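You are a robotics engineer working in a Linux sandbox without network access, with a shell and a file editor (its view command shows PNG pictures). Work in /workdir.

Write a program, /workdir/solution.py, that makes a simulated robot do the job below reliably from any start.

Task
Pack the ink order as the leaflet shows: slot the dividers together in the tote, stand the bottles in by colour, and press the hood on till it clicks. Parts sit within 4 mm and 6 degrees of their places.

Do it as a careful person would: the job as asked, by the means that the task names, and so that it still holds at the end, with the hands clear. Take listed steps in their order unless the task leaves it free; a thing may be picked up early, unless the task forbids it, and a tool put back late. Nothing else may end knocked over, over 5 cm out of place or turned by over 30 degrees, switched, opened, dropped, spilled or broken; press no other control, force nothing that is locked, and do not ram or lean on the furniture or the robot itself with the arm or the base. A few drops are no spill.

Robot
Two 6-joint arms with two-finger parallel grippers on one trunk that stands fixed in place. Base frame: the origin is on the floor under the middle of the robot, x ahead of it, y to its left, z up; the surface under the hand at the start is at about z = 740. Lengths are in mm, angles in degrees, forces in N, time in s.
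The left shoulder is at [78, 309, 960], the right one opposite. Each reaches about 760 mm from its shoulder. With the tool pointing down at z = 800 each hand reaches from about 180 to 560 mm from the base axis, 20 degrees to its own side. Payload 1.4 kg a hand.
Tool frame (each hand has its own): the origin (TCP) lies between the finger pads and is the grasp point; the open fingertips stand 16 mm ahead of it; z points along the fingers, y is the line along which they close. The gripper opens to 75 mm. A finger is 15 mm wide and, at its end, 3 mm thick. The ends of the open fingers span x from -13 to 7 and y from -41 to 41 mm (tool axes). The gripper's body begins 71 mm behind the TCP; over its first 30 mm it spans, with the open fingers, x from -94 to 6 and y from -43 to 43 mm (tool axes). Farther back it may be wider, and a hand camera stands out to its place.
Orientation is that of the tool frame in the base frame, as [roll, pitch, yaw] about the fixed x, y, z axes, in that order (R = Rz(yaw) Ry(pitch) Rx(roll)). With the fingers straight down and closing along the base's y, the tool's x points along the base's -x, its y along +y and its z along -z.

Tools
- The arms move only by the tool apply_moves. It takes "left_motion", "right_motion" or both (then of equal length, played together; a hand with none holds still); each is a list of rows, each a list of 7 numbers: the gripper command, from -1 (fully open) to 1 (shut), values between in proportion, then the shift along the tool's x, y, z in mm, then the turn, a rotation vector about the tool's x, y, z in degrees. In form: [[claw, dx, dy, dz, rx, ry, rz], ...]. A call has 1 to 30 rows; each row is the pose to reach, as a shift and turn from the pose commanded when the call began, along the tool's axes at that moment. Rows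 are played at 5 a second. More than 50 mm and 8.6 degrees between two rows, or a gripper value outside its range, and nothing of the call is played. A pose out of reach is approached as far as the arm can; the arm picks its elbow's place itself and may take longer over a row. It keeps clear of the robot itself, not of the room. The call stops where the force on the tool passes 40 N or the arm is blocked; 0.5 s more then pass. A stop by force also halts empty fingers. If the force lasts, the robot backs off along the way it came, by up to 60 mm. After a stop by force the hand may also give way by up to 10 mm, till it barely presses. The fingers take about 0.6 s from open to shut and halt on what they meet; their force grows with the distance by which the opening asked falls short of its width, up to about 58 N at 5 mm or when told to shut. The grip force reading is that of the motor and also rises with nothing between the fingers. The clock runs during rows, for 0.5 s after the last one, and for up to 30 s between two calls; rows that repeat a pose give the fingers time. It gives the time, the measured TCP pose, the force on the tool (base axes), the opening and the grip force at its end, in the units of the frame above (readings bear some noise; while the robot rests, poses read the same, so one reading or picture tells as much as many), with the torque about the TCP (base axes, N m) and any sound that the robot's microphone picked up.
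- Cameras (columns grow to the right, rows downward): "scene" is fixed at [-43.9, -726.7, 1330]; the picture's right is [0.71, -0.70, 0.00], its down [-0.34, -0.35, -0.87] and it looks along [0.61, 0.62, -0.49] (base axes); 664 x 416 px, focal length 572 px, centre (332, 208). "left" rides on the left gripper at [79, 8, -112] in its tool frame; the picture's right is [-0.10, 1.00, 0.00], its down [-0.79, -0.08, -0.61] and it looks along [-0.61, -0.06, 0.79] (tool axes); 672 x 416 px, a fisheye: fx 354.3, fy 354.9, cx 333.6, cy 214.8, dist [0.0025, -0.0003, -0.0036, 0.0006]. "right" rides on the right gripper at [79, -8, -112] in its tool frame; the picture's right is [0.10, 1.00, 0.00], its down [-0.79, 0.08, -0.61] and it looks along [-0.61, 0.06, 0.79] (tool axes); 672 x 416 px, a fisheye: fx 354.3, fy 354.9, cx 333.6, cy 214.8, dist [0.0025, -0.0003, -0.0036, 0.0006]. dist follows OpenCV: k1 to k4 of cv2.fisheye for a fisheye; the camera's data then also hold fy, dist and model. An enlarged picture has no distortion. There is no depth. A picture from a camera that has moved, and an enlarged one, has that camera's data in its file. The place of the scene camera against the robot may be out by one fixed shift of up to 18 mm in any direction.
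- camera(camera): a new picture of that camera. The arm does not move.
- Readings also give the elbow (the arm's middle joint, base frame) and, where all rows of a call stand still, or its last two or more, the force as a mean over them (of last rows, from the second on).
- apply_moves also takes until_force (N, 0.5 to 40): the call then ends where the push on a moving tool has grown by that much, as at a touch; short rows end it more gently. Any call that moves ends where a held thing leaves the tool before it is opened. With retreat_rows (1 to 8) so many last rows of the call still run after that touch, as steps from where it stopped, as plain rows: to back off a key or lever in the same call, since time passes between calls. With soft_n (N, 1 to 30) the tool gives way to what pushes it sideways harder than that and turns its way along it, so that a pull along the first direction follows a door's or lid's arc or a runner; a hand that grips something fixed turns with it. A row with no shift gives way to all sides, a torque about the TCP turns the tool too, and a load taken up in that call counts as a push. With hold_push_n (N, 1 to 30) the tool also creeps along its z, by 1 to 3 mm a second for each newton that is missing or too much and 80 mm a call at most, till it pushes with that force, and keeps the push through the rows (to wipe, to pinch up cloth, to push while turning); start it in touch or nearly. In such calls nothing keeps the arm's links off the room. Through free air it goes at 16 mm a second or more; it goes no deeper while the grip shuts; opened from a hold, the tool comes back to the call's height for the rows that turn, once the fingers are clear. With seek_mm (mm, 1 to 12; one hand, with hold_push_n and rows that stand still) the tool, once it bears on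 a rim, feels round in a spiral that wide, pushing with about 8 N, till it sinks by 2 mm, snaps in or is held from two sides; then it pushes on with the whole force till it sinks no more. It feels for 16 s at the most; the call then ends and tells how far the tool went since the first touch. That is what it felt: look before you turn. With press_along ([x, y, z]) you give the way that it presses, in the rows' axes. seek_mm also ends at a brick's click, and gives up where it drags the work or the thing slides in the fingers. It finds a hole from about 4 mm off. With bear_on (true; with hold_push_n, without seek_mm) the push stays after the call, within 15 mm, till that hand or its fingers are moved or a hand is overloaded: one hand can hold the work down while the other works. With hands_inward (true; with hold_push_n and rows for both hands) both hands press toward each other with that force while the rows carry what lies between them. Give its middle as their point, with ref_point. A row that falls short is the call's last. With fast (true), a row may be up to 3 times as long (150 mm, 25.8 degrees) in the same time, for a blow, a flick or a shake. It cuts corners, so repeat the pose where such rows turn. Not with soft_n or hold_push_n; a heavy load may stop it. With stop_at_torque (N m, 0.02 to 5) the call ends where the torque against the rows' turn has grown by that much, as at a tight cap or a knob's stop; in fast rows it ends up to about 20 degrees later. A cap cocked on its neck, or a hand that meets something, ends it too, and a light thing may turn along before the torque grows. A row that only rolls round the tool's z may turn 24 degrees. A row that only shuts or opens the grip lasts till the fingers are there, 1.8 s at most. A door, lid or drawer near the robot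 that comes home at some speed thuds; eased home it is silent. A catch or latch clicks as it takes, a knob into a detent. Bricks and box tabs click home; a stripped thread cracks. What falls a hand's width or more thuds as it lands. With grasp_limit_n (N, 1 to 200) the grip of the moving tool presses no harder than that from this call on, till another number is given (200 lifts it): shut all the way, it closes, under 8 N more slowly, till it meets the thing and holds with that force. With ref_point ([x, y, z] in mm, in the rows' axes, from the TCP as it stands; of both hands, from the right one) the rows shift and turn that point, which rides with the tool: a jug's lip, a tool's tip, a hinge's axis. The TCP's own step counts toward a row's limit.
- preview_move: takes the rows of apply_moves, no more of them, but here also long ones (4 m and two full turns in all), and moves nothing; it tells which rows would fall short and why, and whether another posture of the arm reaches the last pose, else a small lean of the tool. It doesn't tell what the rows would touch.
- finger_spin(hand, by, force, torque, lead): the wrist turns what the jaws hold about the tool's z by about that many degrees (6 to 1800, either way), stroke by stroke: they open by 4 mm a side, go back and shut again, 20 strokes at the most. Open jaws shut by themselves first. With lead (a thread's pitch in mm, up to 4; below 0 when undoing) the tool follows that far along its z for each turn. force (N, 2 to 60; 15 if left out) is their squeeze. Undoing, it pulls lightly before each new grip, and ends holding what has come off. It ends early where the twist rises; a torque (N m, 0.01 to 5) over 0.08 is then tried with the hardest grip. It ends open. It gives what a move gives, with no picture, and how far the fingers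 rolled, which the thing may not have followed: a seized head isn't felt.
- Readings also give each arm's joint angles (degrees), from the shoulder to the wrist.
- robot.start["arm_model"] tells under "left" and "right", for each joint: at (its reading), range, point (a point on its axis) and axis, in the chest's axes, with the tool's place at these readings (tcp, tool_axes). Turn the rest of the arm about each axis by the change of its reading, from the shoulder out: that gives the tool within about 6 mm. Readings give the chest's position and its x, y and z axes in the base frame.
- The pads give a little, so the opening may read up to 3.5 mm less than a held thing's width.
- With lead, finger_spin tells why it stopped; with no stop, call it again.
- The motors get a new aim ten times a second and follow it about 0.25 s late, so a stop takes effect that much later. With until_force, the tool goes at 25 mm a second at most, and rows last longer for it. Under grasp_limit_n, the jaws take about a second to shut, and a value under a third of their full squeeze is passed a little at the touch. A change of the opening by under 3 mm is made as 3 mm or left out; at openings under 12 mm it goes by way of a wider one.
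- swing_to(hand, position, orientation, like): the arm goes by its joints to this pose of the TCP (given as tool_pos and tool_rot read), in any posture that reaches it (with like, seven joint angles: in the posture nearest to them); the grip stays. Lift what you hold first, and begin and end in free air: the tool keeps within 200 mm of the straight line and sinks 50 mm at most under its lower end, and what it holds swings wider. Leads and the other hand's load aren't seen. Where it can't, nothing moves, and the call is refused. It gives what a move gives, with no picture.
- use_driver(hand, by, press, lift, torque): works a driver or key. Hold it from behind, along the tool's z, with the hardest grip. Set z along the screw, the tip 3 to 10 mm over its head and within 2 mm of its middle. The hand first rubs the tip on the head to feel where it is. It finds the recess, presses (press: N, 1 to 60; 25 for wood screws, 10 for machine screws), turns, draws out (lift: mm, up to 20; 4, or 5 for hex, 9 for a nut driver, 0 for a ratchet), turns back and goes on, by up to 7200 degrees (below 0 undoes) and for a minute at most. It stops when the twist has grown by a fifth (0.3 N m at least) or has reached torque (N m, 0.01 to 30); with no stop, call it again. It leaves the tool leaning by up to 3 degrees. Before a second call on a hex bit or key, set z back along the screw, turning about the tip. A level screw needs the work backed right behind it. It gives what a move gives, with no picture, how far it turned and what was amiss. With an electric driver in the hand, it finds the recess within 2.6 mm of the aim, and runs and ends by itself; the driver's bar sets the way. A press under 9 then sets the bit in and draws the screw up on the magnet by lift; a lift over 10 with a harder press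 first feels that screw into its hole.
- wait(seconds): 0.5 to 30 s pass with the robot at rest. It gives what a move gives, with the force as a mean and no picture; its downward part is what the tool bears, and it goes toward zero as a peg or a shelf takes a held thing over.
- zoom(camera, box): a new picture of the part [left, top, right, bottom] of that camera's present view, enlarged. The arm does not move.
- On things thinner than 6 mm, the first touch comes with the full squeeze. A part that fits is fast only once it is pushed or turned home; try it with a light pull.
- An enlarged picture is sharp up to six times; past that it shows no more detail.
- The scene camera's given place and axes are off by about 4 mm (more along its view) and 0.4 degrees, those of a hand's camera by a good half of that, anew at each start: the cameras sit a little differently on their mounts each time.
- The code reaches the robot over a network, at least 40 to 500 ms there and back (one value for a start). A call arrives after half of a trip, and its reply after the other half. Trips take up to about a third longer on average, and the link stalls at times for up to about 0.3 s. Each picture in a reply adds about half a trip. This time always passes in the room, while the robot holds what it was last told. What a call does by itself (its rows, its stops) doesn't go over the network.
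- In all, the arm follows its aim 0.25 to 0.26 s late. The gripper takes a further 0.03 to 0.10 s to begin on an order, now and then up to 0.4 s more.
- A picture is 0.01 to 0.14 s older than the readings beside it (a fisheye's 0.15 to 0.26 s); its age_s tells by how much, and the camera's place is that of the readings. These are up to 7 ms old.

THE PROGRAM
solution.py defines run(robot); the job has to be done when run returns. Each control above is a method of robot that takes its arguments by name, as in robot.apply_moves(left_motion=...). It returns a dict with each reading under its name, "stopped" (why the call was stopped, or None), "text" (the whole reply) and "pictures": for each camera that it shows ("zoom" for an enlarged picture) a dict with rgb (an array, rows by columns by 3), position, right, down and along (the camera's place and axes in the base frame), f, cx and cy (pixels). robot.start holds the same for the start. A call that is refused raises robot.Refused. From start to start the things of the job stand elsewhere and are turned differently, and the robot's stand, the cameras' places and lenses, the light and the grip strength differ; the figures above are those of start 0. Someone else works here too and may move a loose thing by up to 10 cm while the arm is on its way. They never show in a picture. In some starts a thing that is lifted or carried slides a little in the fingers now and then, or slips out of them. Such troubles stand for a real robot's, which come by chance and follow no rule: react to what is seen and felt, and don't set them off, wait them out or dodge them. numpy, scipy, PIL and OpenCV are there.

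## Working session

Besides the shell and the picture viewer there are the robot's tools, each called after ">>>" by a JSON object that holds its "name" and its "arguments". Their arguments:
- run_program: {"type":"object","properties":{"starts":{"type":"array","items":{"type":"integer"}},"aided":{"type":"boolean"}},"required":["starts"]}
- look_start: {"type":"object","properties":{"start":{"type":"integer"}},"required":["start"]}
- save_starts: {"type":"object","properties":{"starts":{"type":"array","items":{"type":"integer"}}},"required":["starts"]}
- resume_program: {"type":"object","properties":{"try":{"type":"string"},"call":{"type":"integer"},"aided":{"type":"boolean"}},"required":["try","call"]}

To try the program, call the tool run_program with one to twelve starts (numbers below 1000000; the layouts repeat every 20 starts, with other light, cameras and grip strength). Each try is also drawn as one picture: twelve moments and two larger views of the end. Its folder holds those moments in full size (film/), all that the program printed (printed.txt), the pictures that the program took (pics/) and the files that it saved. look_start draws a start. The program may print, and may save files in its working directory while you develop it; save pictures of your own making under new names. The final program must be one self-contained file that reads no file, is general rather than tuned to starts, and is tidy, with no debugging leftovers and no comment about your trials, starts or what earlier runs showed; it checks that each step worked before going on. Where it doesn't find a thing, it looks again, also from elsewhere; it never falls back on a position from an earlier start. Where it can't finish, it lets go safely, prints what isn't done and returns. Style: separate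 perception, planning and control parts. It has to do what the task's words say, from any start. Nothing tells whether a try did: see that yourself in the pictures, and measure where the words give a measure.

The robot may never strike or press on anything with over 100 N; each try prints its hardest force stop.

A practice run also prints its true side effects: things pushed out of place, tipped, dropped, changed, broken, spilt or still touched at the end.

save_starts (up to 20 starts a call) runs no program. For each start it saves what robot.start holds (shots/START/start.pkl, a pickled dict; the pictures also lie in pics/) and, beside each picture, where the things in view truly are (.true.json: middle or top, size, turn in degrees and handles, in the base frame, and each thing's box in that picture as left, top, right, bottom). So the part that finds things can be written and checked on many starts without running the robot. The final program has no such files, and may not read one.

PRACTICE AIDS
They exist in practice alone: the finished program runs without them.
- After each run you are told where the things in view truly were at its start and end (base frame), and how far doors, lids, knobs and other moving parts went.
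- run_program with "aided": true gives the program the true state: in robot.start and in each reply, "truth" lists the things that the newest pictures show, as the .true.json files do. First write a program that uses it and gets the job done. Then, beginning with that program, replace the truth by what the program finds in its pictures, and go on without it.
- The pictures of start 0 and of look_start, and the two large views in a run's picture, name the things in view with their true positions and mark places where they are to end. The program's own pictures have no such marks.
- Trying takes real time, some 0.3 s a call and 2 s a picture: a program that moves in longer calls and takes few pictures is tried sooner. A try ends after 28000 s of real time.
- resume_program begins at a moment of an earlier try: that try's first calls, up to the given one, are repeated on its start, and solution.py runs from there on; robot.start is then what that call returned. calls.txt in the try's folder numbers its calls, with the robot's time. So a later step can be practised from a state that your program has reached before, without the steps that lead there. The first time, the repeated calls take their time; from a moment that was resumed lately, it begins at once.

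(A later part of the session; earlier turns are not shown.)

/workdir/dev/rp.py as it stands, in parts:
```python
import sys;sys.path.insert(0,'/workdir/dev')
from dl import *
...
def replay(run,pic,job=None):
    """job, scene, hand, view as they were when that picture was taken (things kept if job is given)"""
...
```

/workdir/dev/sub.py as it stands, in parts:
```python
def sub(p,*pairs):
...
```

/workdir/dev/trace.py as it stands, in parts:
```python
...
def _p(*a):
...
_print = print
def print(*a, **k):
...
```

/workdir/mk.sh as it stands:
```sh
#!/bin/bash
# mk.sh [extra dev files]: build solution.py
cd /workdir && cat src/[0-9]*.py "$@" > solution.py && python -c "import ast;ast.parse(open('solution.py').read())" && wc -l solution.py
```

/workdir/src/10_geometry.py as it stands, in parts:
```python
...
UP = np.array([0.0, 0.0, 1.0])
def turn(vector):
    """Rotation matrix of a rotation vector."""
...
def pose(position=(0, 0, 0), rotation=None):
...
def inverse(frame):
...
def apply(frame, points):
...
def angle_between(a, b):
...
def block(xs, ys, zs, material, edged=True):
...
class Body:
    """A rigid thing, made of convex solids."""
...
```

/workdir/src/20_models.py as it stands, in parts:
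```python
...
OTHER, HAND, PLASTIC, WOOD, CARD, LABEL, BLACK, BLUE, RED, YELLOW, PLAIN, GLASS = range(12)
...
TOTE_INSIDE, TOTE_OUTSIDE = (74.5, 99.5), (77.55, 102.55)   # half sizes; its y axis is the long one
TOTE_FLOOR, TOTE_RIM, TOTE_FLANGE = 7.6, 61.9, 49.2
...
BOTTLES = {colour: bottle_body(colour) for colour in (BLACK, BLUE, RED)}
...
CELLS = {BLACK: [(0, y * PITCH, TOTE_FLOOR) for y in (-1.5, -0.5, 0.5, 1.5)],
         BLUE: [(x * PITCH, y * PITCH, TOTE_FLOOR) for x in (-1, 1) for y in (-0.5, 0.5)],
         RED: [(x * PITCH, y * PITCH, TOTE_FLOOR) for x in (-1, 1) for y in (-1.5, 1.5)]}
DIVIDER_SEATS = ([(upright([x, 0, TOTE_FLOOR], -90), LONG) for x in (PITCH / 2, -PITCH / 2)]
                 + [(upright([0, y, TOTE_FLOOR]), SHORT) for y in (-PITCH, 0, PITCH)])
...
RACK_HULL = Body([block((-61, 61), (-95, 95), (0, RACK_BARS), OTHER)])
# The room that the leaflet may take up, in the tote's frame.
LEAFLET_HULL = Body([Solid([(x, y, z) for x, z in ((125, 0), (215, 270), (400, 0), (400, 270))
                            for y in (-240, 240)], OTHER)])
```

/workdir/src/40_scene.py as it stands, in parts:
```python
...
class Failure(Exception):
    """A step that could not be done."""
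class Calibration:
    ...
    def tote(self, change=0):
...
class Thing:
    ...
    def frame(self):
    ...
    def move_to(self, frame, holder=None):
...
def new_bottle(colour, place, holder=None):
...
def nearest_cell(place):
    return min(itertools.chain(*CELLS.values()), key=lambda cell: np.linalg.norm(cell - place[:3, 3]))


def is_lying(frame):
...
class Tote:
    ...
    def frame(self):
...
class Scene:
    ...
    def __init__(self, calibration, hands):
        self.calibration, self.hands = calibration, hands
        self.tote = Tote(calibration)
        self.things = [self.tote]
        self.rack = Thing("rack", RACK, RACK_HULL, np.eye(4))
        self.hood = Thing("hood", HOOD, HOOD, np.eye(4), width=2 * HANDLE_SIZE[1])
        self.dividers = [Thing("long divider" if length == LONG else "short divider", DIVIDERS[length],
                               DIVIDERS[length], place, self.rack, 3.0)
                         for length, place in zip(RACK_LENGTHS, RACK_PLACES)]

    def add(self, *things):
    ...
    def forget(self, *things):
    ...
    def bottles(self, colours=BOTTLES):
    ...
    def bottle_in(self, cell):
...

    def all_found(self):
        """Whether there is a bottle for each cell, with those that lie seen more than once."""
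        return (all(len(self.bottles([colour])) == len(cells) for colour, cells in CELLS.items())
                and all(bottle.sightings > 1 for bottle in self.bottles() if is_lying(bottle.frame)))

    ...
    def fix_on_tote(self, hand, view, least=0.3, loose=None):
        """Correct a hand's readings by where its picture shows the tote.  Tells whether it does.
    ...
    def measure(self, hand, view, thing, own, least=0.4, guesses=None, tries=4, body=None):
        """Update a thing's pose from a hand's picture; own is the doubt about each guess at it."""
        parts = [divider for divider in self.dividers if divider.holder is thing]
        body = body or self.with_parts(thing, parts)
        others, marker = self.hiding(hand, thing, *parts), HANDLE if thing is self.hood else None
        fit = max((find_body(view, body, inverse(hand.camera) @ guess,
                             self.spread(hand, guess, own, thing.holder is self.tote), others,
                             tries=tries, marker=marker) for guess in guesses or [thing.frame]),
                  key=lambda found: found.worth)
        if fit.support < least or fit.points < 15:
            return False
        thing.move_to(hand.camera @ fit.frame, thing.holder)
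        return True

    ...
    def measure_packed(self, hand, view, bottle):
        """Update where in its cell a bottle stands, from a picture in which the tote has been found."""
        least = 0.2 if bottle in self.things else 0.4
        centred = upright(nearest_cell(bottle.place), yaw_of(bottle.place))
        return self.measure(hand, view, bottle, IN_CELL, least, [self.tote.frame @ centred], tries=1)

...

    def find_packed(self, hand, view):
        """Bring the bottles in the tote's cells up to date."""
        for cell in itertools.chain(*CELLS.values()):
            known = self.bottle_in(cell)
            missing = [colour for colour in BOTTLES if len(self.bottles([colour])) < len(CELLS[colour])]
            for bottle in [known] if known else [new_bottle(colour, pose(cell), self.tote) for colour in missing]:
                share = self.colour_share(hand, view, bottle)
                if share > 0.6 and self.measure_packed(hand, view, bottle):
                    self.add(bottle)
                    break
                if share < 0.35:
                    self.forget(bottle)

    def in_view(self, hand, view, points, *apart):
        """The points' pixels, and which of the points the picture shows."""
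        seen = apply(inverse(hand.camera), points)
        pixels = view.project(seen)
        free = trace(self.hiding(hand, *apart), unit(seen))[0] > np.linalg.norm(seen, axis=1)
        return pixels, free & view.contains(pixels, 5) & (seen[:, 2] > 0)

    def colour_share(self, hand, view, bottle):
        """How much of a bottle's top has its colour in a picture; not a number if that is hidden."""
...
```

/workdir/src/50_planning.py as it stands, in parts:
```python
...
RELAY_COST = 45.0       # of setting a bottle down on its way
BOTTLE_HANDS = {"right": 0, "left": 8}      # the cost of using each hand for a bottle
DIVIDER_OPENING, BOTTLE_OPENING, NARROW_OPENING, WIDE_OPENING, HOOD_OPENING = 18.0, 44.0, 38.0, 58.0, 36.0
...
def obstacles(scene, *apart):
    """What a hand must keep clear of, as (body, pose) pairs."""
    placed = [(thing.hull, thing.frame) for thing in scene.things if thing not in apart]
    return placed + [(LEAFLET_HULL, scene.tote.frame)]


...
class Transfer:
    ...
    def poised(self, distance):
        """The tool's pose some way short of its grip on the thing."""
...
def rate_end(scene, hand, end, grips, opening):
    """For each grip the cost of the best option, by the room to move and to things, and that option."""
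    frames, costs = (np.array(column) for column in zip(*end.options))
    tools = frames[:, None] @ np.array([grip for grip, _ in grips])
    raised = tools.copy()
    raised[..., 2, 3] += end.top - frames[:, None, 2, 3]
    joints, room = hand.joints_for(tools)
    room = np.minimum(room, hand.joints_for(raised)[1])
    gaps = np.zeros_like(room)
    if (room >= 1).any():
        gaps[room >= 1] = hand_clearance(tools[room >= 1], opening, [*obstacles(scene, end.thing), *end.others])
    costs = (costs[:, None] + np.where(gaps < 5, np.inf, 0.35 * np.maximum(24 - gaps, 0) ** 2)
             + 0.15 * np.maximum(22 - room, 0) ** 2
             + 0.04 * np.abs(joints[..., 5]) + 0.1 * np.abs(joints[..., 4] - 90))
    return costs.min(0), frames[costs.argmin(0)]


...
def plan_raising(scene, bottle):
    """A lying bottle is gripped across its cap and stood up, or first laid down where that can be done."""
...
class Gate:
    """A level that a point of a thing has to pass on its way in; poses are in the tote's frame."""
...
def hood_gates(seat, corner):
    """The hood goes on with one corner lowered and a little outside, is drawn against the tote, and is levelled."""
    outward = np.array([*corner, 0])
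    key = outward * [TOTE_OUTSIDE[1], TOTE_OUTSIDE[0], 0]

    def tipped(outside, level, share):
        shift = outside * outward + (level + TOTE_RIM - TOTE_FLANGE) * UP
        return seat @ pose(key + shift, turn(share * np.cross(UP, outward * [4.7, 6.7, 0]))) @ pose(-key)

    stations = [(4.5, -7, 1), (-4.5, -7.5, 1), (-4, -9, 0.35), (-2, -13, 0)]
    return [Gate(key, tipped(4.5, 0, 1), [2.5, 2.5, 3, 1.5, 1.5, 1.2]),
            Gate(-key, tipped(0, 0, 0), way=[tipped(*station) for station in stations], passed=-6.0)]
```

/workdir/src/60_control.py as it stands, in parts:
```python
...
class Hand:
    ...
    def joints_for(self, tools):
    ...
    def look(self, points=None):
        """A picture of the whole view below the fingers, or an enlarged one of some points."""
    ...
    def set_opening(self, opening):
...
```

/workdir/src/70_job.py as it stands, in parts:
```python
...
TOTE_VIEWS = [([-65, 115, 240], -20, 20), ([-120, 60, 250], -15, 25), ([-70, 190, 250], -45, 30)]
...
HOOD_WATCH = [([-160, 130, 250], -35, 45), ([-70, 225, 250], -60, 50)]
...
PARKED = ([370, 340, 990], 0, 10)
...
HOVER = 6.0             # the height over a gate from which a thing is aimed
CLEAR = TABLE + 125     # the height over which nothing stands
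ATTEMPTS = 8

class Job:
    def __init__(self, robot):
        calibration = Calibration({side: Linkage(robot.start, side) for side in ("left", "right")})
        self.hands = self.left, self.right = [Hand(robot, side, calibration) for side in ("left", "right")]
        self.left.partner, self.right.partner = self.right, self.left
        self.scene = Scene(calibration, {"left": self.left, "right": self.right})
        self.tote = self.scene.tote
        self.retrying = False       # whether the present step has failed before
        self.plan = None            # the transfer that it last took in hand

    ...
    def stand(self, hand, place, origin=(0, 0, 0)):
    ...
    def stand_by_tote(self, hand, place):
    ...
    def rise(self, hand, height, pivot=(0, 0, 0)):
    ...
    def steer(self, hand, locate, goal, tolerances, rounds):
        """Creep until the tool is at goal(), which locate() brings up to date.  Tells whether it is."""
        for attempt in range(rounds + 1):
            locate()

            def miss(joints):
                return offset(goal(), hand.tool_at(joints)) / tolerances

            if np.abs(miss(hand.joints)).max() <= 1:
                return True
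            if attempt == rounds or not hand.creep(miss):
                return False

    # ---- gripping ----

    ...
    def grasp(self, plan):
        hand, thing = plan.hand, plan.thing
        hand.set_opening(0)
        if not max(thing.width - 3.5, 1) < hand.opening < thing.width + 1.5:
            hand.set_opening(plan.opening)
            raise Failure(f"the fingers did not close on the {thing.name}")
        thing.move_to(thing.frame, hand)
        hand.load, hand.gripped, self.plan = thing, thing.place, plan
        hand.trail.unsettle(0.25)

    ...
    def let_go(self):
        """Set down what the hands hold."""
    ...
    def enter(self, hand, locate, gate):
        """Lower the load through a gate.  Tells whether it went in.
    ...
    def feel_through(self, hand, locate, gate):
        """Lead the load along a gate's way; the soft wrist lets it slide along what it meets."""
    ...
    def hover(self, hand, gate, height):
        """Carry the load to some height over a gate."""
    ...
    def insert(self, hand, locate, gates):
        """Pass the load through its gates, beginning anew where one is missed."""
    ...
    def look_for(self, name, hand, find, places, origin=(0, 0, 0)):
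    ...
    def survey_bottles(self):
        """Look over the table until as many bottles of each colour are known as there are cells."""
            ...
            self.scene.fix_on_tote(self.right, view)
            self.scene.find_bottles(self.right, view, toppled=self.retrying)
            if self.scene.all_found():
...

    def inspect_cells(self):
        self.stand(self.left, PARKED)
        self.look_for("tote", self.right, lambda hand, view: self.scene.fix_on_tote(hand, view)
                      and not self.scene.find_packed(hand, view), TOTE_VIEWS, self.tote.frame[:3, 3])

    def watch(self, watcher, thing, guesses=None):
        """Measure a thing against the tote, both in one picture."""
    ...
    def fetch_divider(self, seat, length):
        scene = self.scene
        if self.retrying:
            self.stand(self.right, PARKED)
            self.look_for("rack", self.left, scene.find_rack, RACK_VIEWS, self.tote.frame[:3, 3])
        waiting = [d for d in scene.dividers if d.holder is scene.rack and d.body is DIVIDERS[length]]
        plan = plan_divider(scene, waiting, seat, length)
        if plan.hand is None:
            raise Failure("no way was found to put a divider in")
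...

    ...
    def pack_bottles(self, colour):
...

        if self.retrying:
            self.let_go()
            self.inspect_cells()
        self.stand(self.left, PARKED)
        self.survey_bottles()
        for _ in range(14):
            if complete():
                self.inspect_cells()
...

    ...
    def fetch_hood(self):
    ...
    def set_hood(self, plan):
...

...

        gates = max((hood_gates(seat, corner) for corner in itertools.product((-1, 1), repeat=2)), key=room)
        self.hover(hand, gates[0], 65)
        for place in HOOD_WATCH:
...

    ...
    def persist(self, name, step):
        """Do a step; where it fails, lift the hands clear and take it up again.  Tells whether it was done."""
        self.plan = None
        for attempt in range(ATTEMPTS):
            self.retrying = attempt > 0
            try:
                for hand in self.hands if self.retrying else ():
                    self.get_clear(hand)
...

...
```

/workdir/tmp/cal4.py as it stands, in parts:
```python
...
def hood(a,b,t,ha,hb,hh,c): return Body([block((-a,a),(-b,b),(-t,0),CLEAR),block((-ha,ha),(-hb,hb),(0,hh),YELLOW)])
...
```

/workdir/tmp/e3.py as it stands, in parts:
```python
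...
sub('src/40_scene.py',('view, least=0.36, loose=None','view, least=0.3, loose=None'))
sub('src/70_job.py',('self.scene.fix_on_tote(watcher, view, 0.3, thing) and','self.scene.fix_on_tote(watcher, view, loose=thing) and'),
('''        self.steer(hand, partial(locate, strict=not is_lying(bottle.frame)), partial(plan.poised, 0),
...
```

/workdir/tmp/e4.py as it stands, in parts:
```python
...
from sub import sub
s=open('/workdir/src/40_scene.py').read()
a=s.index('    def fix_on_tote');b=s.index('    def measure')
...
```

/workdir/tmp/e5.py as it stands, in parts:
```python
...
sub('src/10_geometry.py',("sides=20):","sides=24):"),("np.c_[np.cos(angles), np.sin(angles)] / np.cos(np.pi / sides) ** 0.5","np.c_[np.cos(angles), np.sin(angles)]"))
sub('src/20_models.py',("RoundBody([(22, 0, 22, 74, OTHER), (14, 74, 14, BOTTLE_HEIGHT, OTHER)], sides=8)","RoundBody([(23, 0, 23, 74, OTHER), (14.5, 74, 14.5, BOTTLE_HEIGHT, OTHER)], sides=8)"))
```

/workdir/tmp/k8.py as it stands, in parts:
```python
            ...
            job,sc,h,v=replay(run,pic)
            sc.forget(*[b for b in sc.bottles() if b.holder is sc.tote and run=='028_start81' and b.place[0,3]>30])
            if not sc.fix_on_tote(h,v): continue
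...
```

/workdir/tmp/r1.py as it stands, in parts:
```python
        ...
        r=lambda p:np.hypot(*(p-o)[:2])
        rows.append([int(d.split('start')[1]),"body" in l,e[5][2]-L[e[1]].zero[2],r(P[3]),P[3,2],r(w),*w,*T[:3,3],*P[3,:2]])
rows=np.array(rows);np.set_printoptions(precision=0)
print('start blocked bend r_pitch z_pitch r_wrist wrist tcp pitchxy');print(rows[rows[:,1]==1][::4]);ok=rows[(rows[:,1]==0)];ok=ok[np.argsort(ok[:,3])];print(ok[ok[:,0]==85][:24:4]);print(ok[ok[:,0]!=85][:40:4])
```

```bash
cd /workdir; sed -i 's/\*T\[:3,3\],\*P\[3,:2\]\])/*T[:3,3],*apply(T,[79,0,-112]),apply(T,np.vstack(hand_probes(40)))[:,0].min(),apply(T,np.vstack(hand_probes(40)))[apply(T,np.vstack(hand_probes(40)))[:,0].argmin(),2]])/; s/ok=ok\[np.argsort(ok\[:,3\])\]/ok=ok[np.argsort(ok[:,-2])]/' tmp/r1.py; python tmp/r1.py; grep -n "TRUNK_FRONT" src/*
```

```text
start blocked bend r_pitch z_pitch r_wrist wrist tcp pitchxy
[[  85.    1.  150.  123. 1047.  150.  203. -344.  978.  239. -332.  810.  132. -388.  873.   94.  884.]
 [  85.    1.  151.  119. 1044.  148.  204. -334.  976.  239. -327.  808.  126. -369.  873.   89.  884.]
 [  85.    1.  151.  117. 1043.  147.  203. -334.  975.  238. -328.  807.  125. -370.  872.   88.  883.]
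 [  85.    1.  143.  160. 1047.  176.  219. -376.  975.  242. -340.  808.  133. -394.  873.   97.  888.]
 [  85.    1.  143.  159. 1047.  176.  220. -373.  975.  242. -339.  807.  134. -392.  873.   98.  888.]
 [  85.    1.  143.  158. 1047.  175.  220. -372.  975.  241. -338.  807.  134. -392.  873.   98.  888.]]
[[  85.    0.  134.  116. 1138.  145.  201. -333. 1070.  234. -327.  901.  122. -368.  967.   85.  979.]
 [  85.    0.  151.  119. 1041.  148.  204. -333.  973.  236. -326.  804.  124. -368.  871.   87.  883.]
 [  85.    0.  129.  153. 1139.  170.  215. -369. 1066.  236. -335.  899.  129. -389.  965.   93.  981.]
 [  85.    0.  129.  156. 1138.  172.  217. -371. 1066.  238. -336.  899.  131. -390.  965.   95.  980.]
 [  85.    0.  143.  160. 1045.  176.  219. -375.  973.  240. -339.  806.  133. -393.  872.   97.  887.]
 [  85.    0.  147.  126. 1060.  154.  207. -344.  991.  245. -334.  824.  137. -390.  887.   99.  897.]]
[[  43.    0.  134.  174. 1094.  217.  208. -459. 1034.  297. -463.  887.  161. -463.  908.  127.  908.]
 [  83.    0.  135.  145. 1113.  192.  245. -354. 1057.  314. -378.  901.  188. -337.  936.  150.  941.]
 [  83.    0.  143.  150. 1060.  197.  249. -354. 1003.  317. -378.  847.  191. -338.  883.  153.  888.]
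 [  72.    0.  143.  155. 1050.  203.  247. -379.  994.  320. -401.  839.  193. -359.  872.  155.  876.]
 [  72.    0.  143.  158. 1051.  206.  250. -379.  995.  322. -398.  840.  196. -357.  874.  158.  877.]
 [  73.    0.  138.  176. 1057.  220.  262. -212.  997.  320. -186.  837.  199. -235.  881.  161.  888.]
 [  73.    0.  131.  174. 1108.  218.  262. -217. 1048.  321. -191.  889.  200. -239.  931.  161.  938.]
 [  82.    0.  125.  140. 1166.  192.  249. -334. 1113.  332. -348.  963.  200. -323.  988.  162.  990.]
 [  86.    0.  121.  166. 1169.  209.  267. -274. 1109.  328. -269.  948.  200. -290.  994.  164. 1000.]
 [  66.    0.  139.  172. 1059.  213.  271. -275.  998.  327. -271.  835.  201. -289.  884.  165.  892.]]
src/50_planning.py:12:TRUNK_FRONT = 200.0     # the tool stays ahead of this
src/50_planning.py:86:        gaps = np.minimum(hand_clearance(tools, hand.opening, placed), tools[:, 0, 3] - TRUNK_FRONT)
```

```bash
cd /workdir; python - <<'E'
import sys;sys.path.insert(0,'dev')
from sub import sub
sub('src/20_models.py',('''# The room that the leaflet''','''TRUNK_HULL = Body([block((-200, 115), (-450, 450), (0, 960), OTHER)])
# The room that the leaflet'''),
('''DIVIDER_SEATS =''','''ALL_CELLS = list(itertools.chain(*CELLS.values()))
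DIVIDER_SEATS ='''))
s=open('src/40_scene.py').read()
a=s.index('    def find_packed');b=s.index('    def in_view')
s=s[:a]+'''    def find_packed(self, hand, view):
        """Bring the bottles in the tote up to date; one that is missing may have fallen into a free cell."""
        def merit(bottle):
            return self.measure_packed(hand, view, bottle) + np.nan_to_num(self.colour_share(hand, view, bottle)) / 2

        for bottle in filter(None, map(self.bottle_in, ALL_CELLS)):
            if self.colour_share(hand, view, bottle) < 0.3:
                self.forget(bottle)
            else:
                self.measure_packed(hand, view, bottle)
        for colour in self.missing_colours():
            guesses = [new_bottle(colour, pose(cell), self.tote) for cell in ALL_CELLS if not self.bottle_in(cell)]
            merits = [merit(guess) for guess in guesses]
            if max(merits, default=0) > 0.7:
                self.add(guesses[np.argmax(merits)])

'''+s[b:]
open('src/40_scene.py','w').write(s)
sub('src/40_scene.py',('min(itertools.chain(*CELLS.values()), key','min(ALL_CELLS, key'),
('''        least = 0.2 if bottle in self.things else 0.4
''',''),('IN_CELL, least, [','IN_CELL, 0.2, ['),
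('''own is the doubt about each guess at it."""''','''own is the doubt about each guess at it.

        Tells how well the picture supports it, or 0 where that is too little.
        """'''),
('''            return False
        thing.move_to(hand.camera @ fit.frame, thing.holder)
        return True''','''            return 0.0
        thing.move_to(hand.camera @ fit.frame, thing.holder)
        return fit.support'''),
('''    def all_found(self):''','''    def missing_colours(self):
        return [colour for colour, cells in CELLS.items() if len(self.bottles([colour])) < len(cells)]

    def all_found(self):'''),
('''        self.things = [self.tote]
''','''        self.things = [self.tote]
        self.misses = []            # the tool's poses for the grasps that failed
'''))
sub('src/50_planning.py',('''[(LEAFLET_HULL, scene.tote.frame)]''','''[(LEAFLET_HULL, scene.tote.frame), (TRUNK_HULL, np.eye(4))]'''),
('''    costs = (costs[:, None] + np.where(''','''    misses = sum(np.abs((tools - missed) / [0.25, 0.25, 0.25, 25]).max((2, 3)) < 1 for missed in scene.misses)
    costs = (costs[:, None] + MISS_COST * misses + np.where('''),
('''BOTTLE_HANDS =''','''MISS_COST = 40.0        # of a grasp like one that has failed
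BOTTLE_HANDS ='''),
('''    stations = [(4.5, -7, 1), (-4.5, -7.5, 1), (-4, -9, 0.35), (-2, -13, 0)]
''','''    stations = [(4.5, -12, 1), (-3.5, -13, 1), (-3, -13.5, 0.35), (-1.5, -14, 0)]
'''))
sub('src/70_job.py',('ATTEMPTS = 8','ATTEMPTS = 12'),
('''        self.retrying = False       # whether the present step has failed before
''','''        self.setbacks = 0           # how often the present step has failed
'''),
('toppled=self.retrying','toppled=self.setbacks > 0'),
('''        if self.retrying:
            self.stand(self.right, PARKED)''','''        if self.setbacks:
            self.stand(self.right, PARKED)'''),
('''        if self.retrying:
            self.let_go()
            self.inspect_cells()
        self.stand(self.left, PARKED)
        self.survey_bottles()
''','''        self.let_go()
        self.stand(self.left, PARKED)
        self.survey_bottles()
        if self.setbacks:
            self.inspect_cells()
'''),
('''        for attempt in range(ATTEMPTS):
            self.retrying = attempt > 0
            try:
                for hand in self.hands if self.retrying else ():''','''        for self.setbacks in range(ATTEMPTS):
            try:
                for hand in self.hands if self.setbacks else ():'''),
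('''        self.stand(self.left, PARKED)
        self.look_for("tote", self.right, lambda hand, view: self.scene.fix_on_tote(hand, view)
                      and not self.scene.find_packed(hand, view), TOTE_VIEWS, self.tote.frame[:3, 3])
''','''        """Look into the tote, from several sides if a bottle is missing."""
        self.stand(self.left, PARKED)
        for place in TOTE_VIEWS:
            self.stand_by_tote(self.right, place)
            view = self.right.look()
            if self.scene.fix_on_tote(self.right, view):
                self.scene.find_packed(self.right, view)
                if not self.scene.missing_colours():
                    return
'''),
('''            hand.set_opening(plan.opening)
            raise Failure(f"the fingers''','''            hand.set_opening(plan.opening)
            self.scene.misses.append(plan.poised(0))
            if thing.colour in BOTTLES:
                self.scene.forget(thing)
            raise Failure(f"the fingers'''),
('''        gates = max((hood_gates(seat, corner) for corner in itertools.product((-1, 1), repeat=2)), key=room)
''','''        ways = sorted((hood_gates(seat, corner) for corner in itertools.product((-1, 1), repeat=2)), key=room)
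        gates = ways[-1 - self.setbacks % 2]
'''))
E
cat > tmp/r2.py <<'E'
import sys;sys.path.insert(0,'/workdir/dev')
from rp import *
job,sc,h,v=replay('028_start85',229);b=[b for b in sc.bottles() if is_lying(b.frame)][0];print(b.frame)
for k in range(5):
    t=time.time();p=plan_raising(sc,b)
    if not p.hand: print('none');break
    T=p.source@p.grip;print(p.hand.side,p.cost,p.opening,T[:3,3],T[:3,2],'cam',apply(T,[79,0,-112]),'goal',p.goal[:3,3],p.goal[2,2],round(time.time()-t,1));sc.misses.append(T)
job,sc,h,v=replay('028_start81',151);sc.fix_on_tote(h,v);print(sc.missing_colours());sc.find_packed(h,v);print([b.place[:3,3] for b in sc.bottles() if b.holder is sc.tote])
E
python tmp/r2.py
```

```text
[[   0.     -0.33   -0.95  320.33]
 [   0.      0.95   -0.33 -293.92]
 [   1.      0.      0.    760.48]
 [   0.      0.      0.      1.  ]]
right 116.35454239597901 38.0 [ 231.92 -328.7   765.95] [ 0.06  0.62 -0.78] cam [ 301.36 -384.69  870.01] goal [410. 308. 740.] 1.0 5.4
right 156.354542395979 38.0 [ 231.92 -328.7   765.95] [ 0.06  0.62 -0.78] cam [ 301.36 -384.69  870.01] goal [410. 308. 740.] 1.0 5.2
left 176.94760965319216 38.0 [ 232.16 -320.12  766.05] [ 0.03 -0.6  -0.8 ] cam [ 305.52 -234.69  844.19] goal [309.  252.  761.5] 6.123233995736766e-17 4.9
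left 186.40789494434557 38.0 [ 233.92 -319.86  765.61] [-0.23 -0.64 -0.73] cam [ 333.23 -243.15  820.72] goal [309.  252.  761.5] 6.123233995736766e-17 5.6
right 196.354542395979 38.0 [ 231.92 -328.7   765.95] [ 0.06  0.62 -0.78] cam [ 301.36 -384.69  870.01] goal [410. 308. 740.] 1.0 5.6
[6]
[array([-1.48, 75.74,  7.64]), array([-1.71, 25.76,  7.65])]
```

```bash
cd /workdir; cat > dev/hood2.py <<'E'


# ---- dev: try ways of putting the hood on ----
_VAR = {"old": [(4.5, -7, 1), (-4.5, -7.5, 1), (-4, -9, 0.35), (-2, -13, 0)],
        "deep": [(4.5, -12, 1), (-3.5, -13, 1), (-3, -13.5, 0.35), (-1.5, -14, 0)],
        "soft": [(4.5, -11, 1), (-2, -12, 1), (-2, -12, 0.35), (-1, -14, 0)]}
def _gates(seat, corner, stations):
    outward = np.array([*corner, 0])
    key = outward * [TOTE_OUTSIDE[1], TOTE_OUTSIDE[0], 0]
    def tipped(outside, level, share):
        shift = outside * outward + (level + TOTE_RIM - TOTE_FLANGE) * UP
        return seat @ pose(key + shift, turn(share * np.cross(UP, outward * [4.7, 6.7, 0]))) @ pose(-key)
    return [Gate(key, tipped(4.5, 0, 1), [2.5, 2.5, 3, 1.5, 1.5, 1.2]),
            Gate(-key, tipped(0, 0, 0), way=[tipped(*station) for station in stations], passed=-6.0)]
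def _run(robot):
    job = Job(robot); sc = job.scene; hood = sc.hood; res = []
    job.persist("survey", job.survey)
    todo = [(rank, name) for rank in (0, 1, 2, 0) for name in _VAR]
    def go():
        if hood.holder not in job.hands: job.fetch_hood()
        plan = job.plan; hand, watcher = plan.hand, plan.hand.partner; seat = inverse(job.tote.frame) @ plan.goal
        def room(corner):
            g = _gates(seat, corner, _VAR["deep"]); frames = np.array([g[0].goal, *g[1].way])
            return hand.joints_for(job.tote.frame @ frames @ inverse(hood.place))[1].min()
        corners = sorted(itertools.product((-1, 1), repeat=2), key=room)[::-1]; rooms = [round(room(c)) for c in corners]
        job.hover(hand, _gates(seat, corners[0], _VAR["old"])[0], 65)
        for place in HOOD_WATCH:
            job.stand_by_tote(watcher, place); job.watch(watcher, hood)
        locate = partial(job.watch, watcher, hood)
        while todo:
            rank, name = todo.pop(0); gates = _gates(seat, corners[rank], _VAR[name]); _p("== try", name, corners[rank], rooms[rank])
            job.hover(hand, gates[0], 3 * HOVER); locate()
            ok = job.enter(hand, locate, gates[0]) and job.feel_through(hand, locate, gates[1])
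            res.append(f"{name[0]}{'+' if ok else '-'}" + (f"{corners[rank]}r{rooms[rank]}" if name == "soft" else ""))
            job.rise(hand, 30)
        _print(hand.side, round(angle_between(plan.grip[:3, 2], -UP)), *res)
    job.persist("hood", go)
E
./mk.sh dev/trace.py dev/hood2.py
```

```text
2495 solution.py
```

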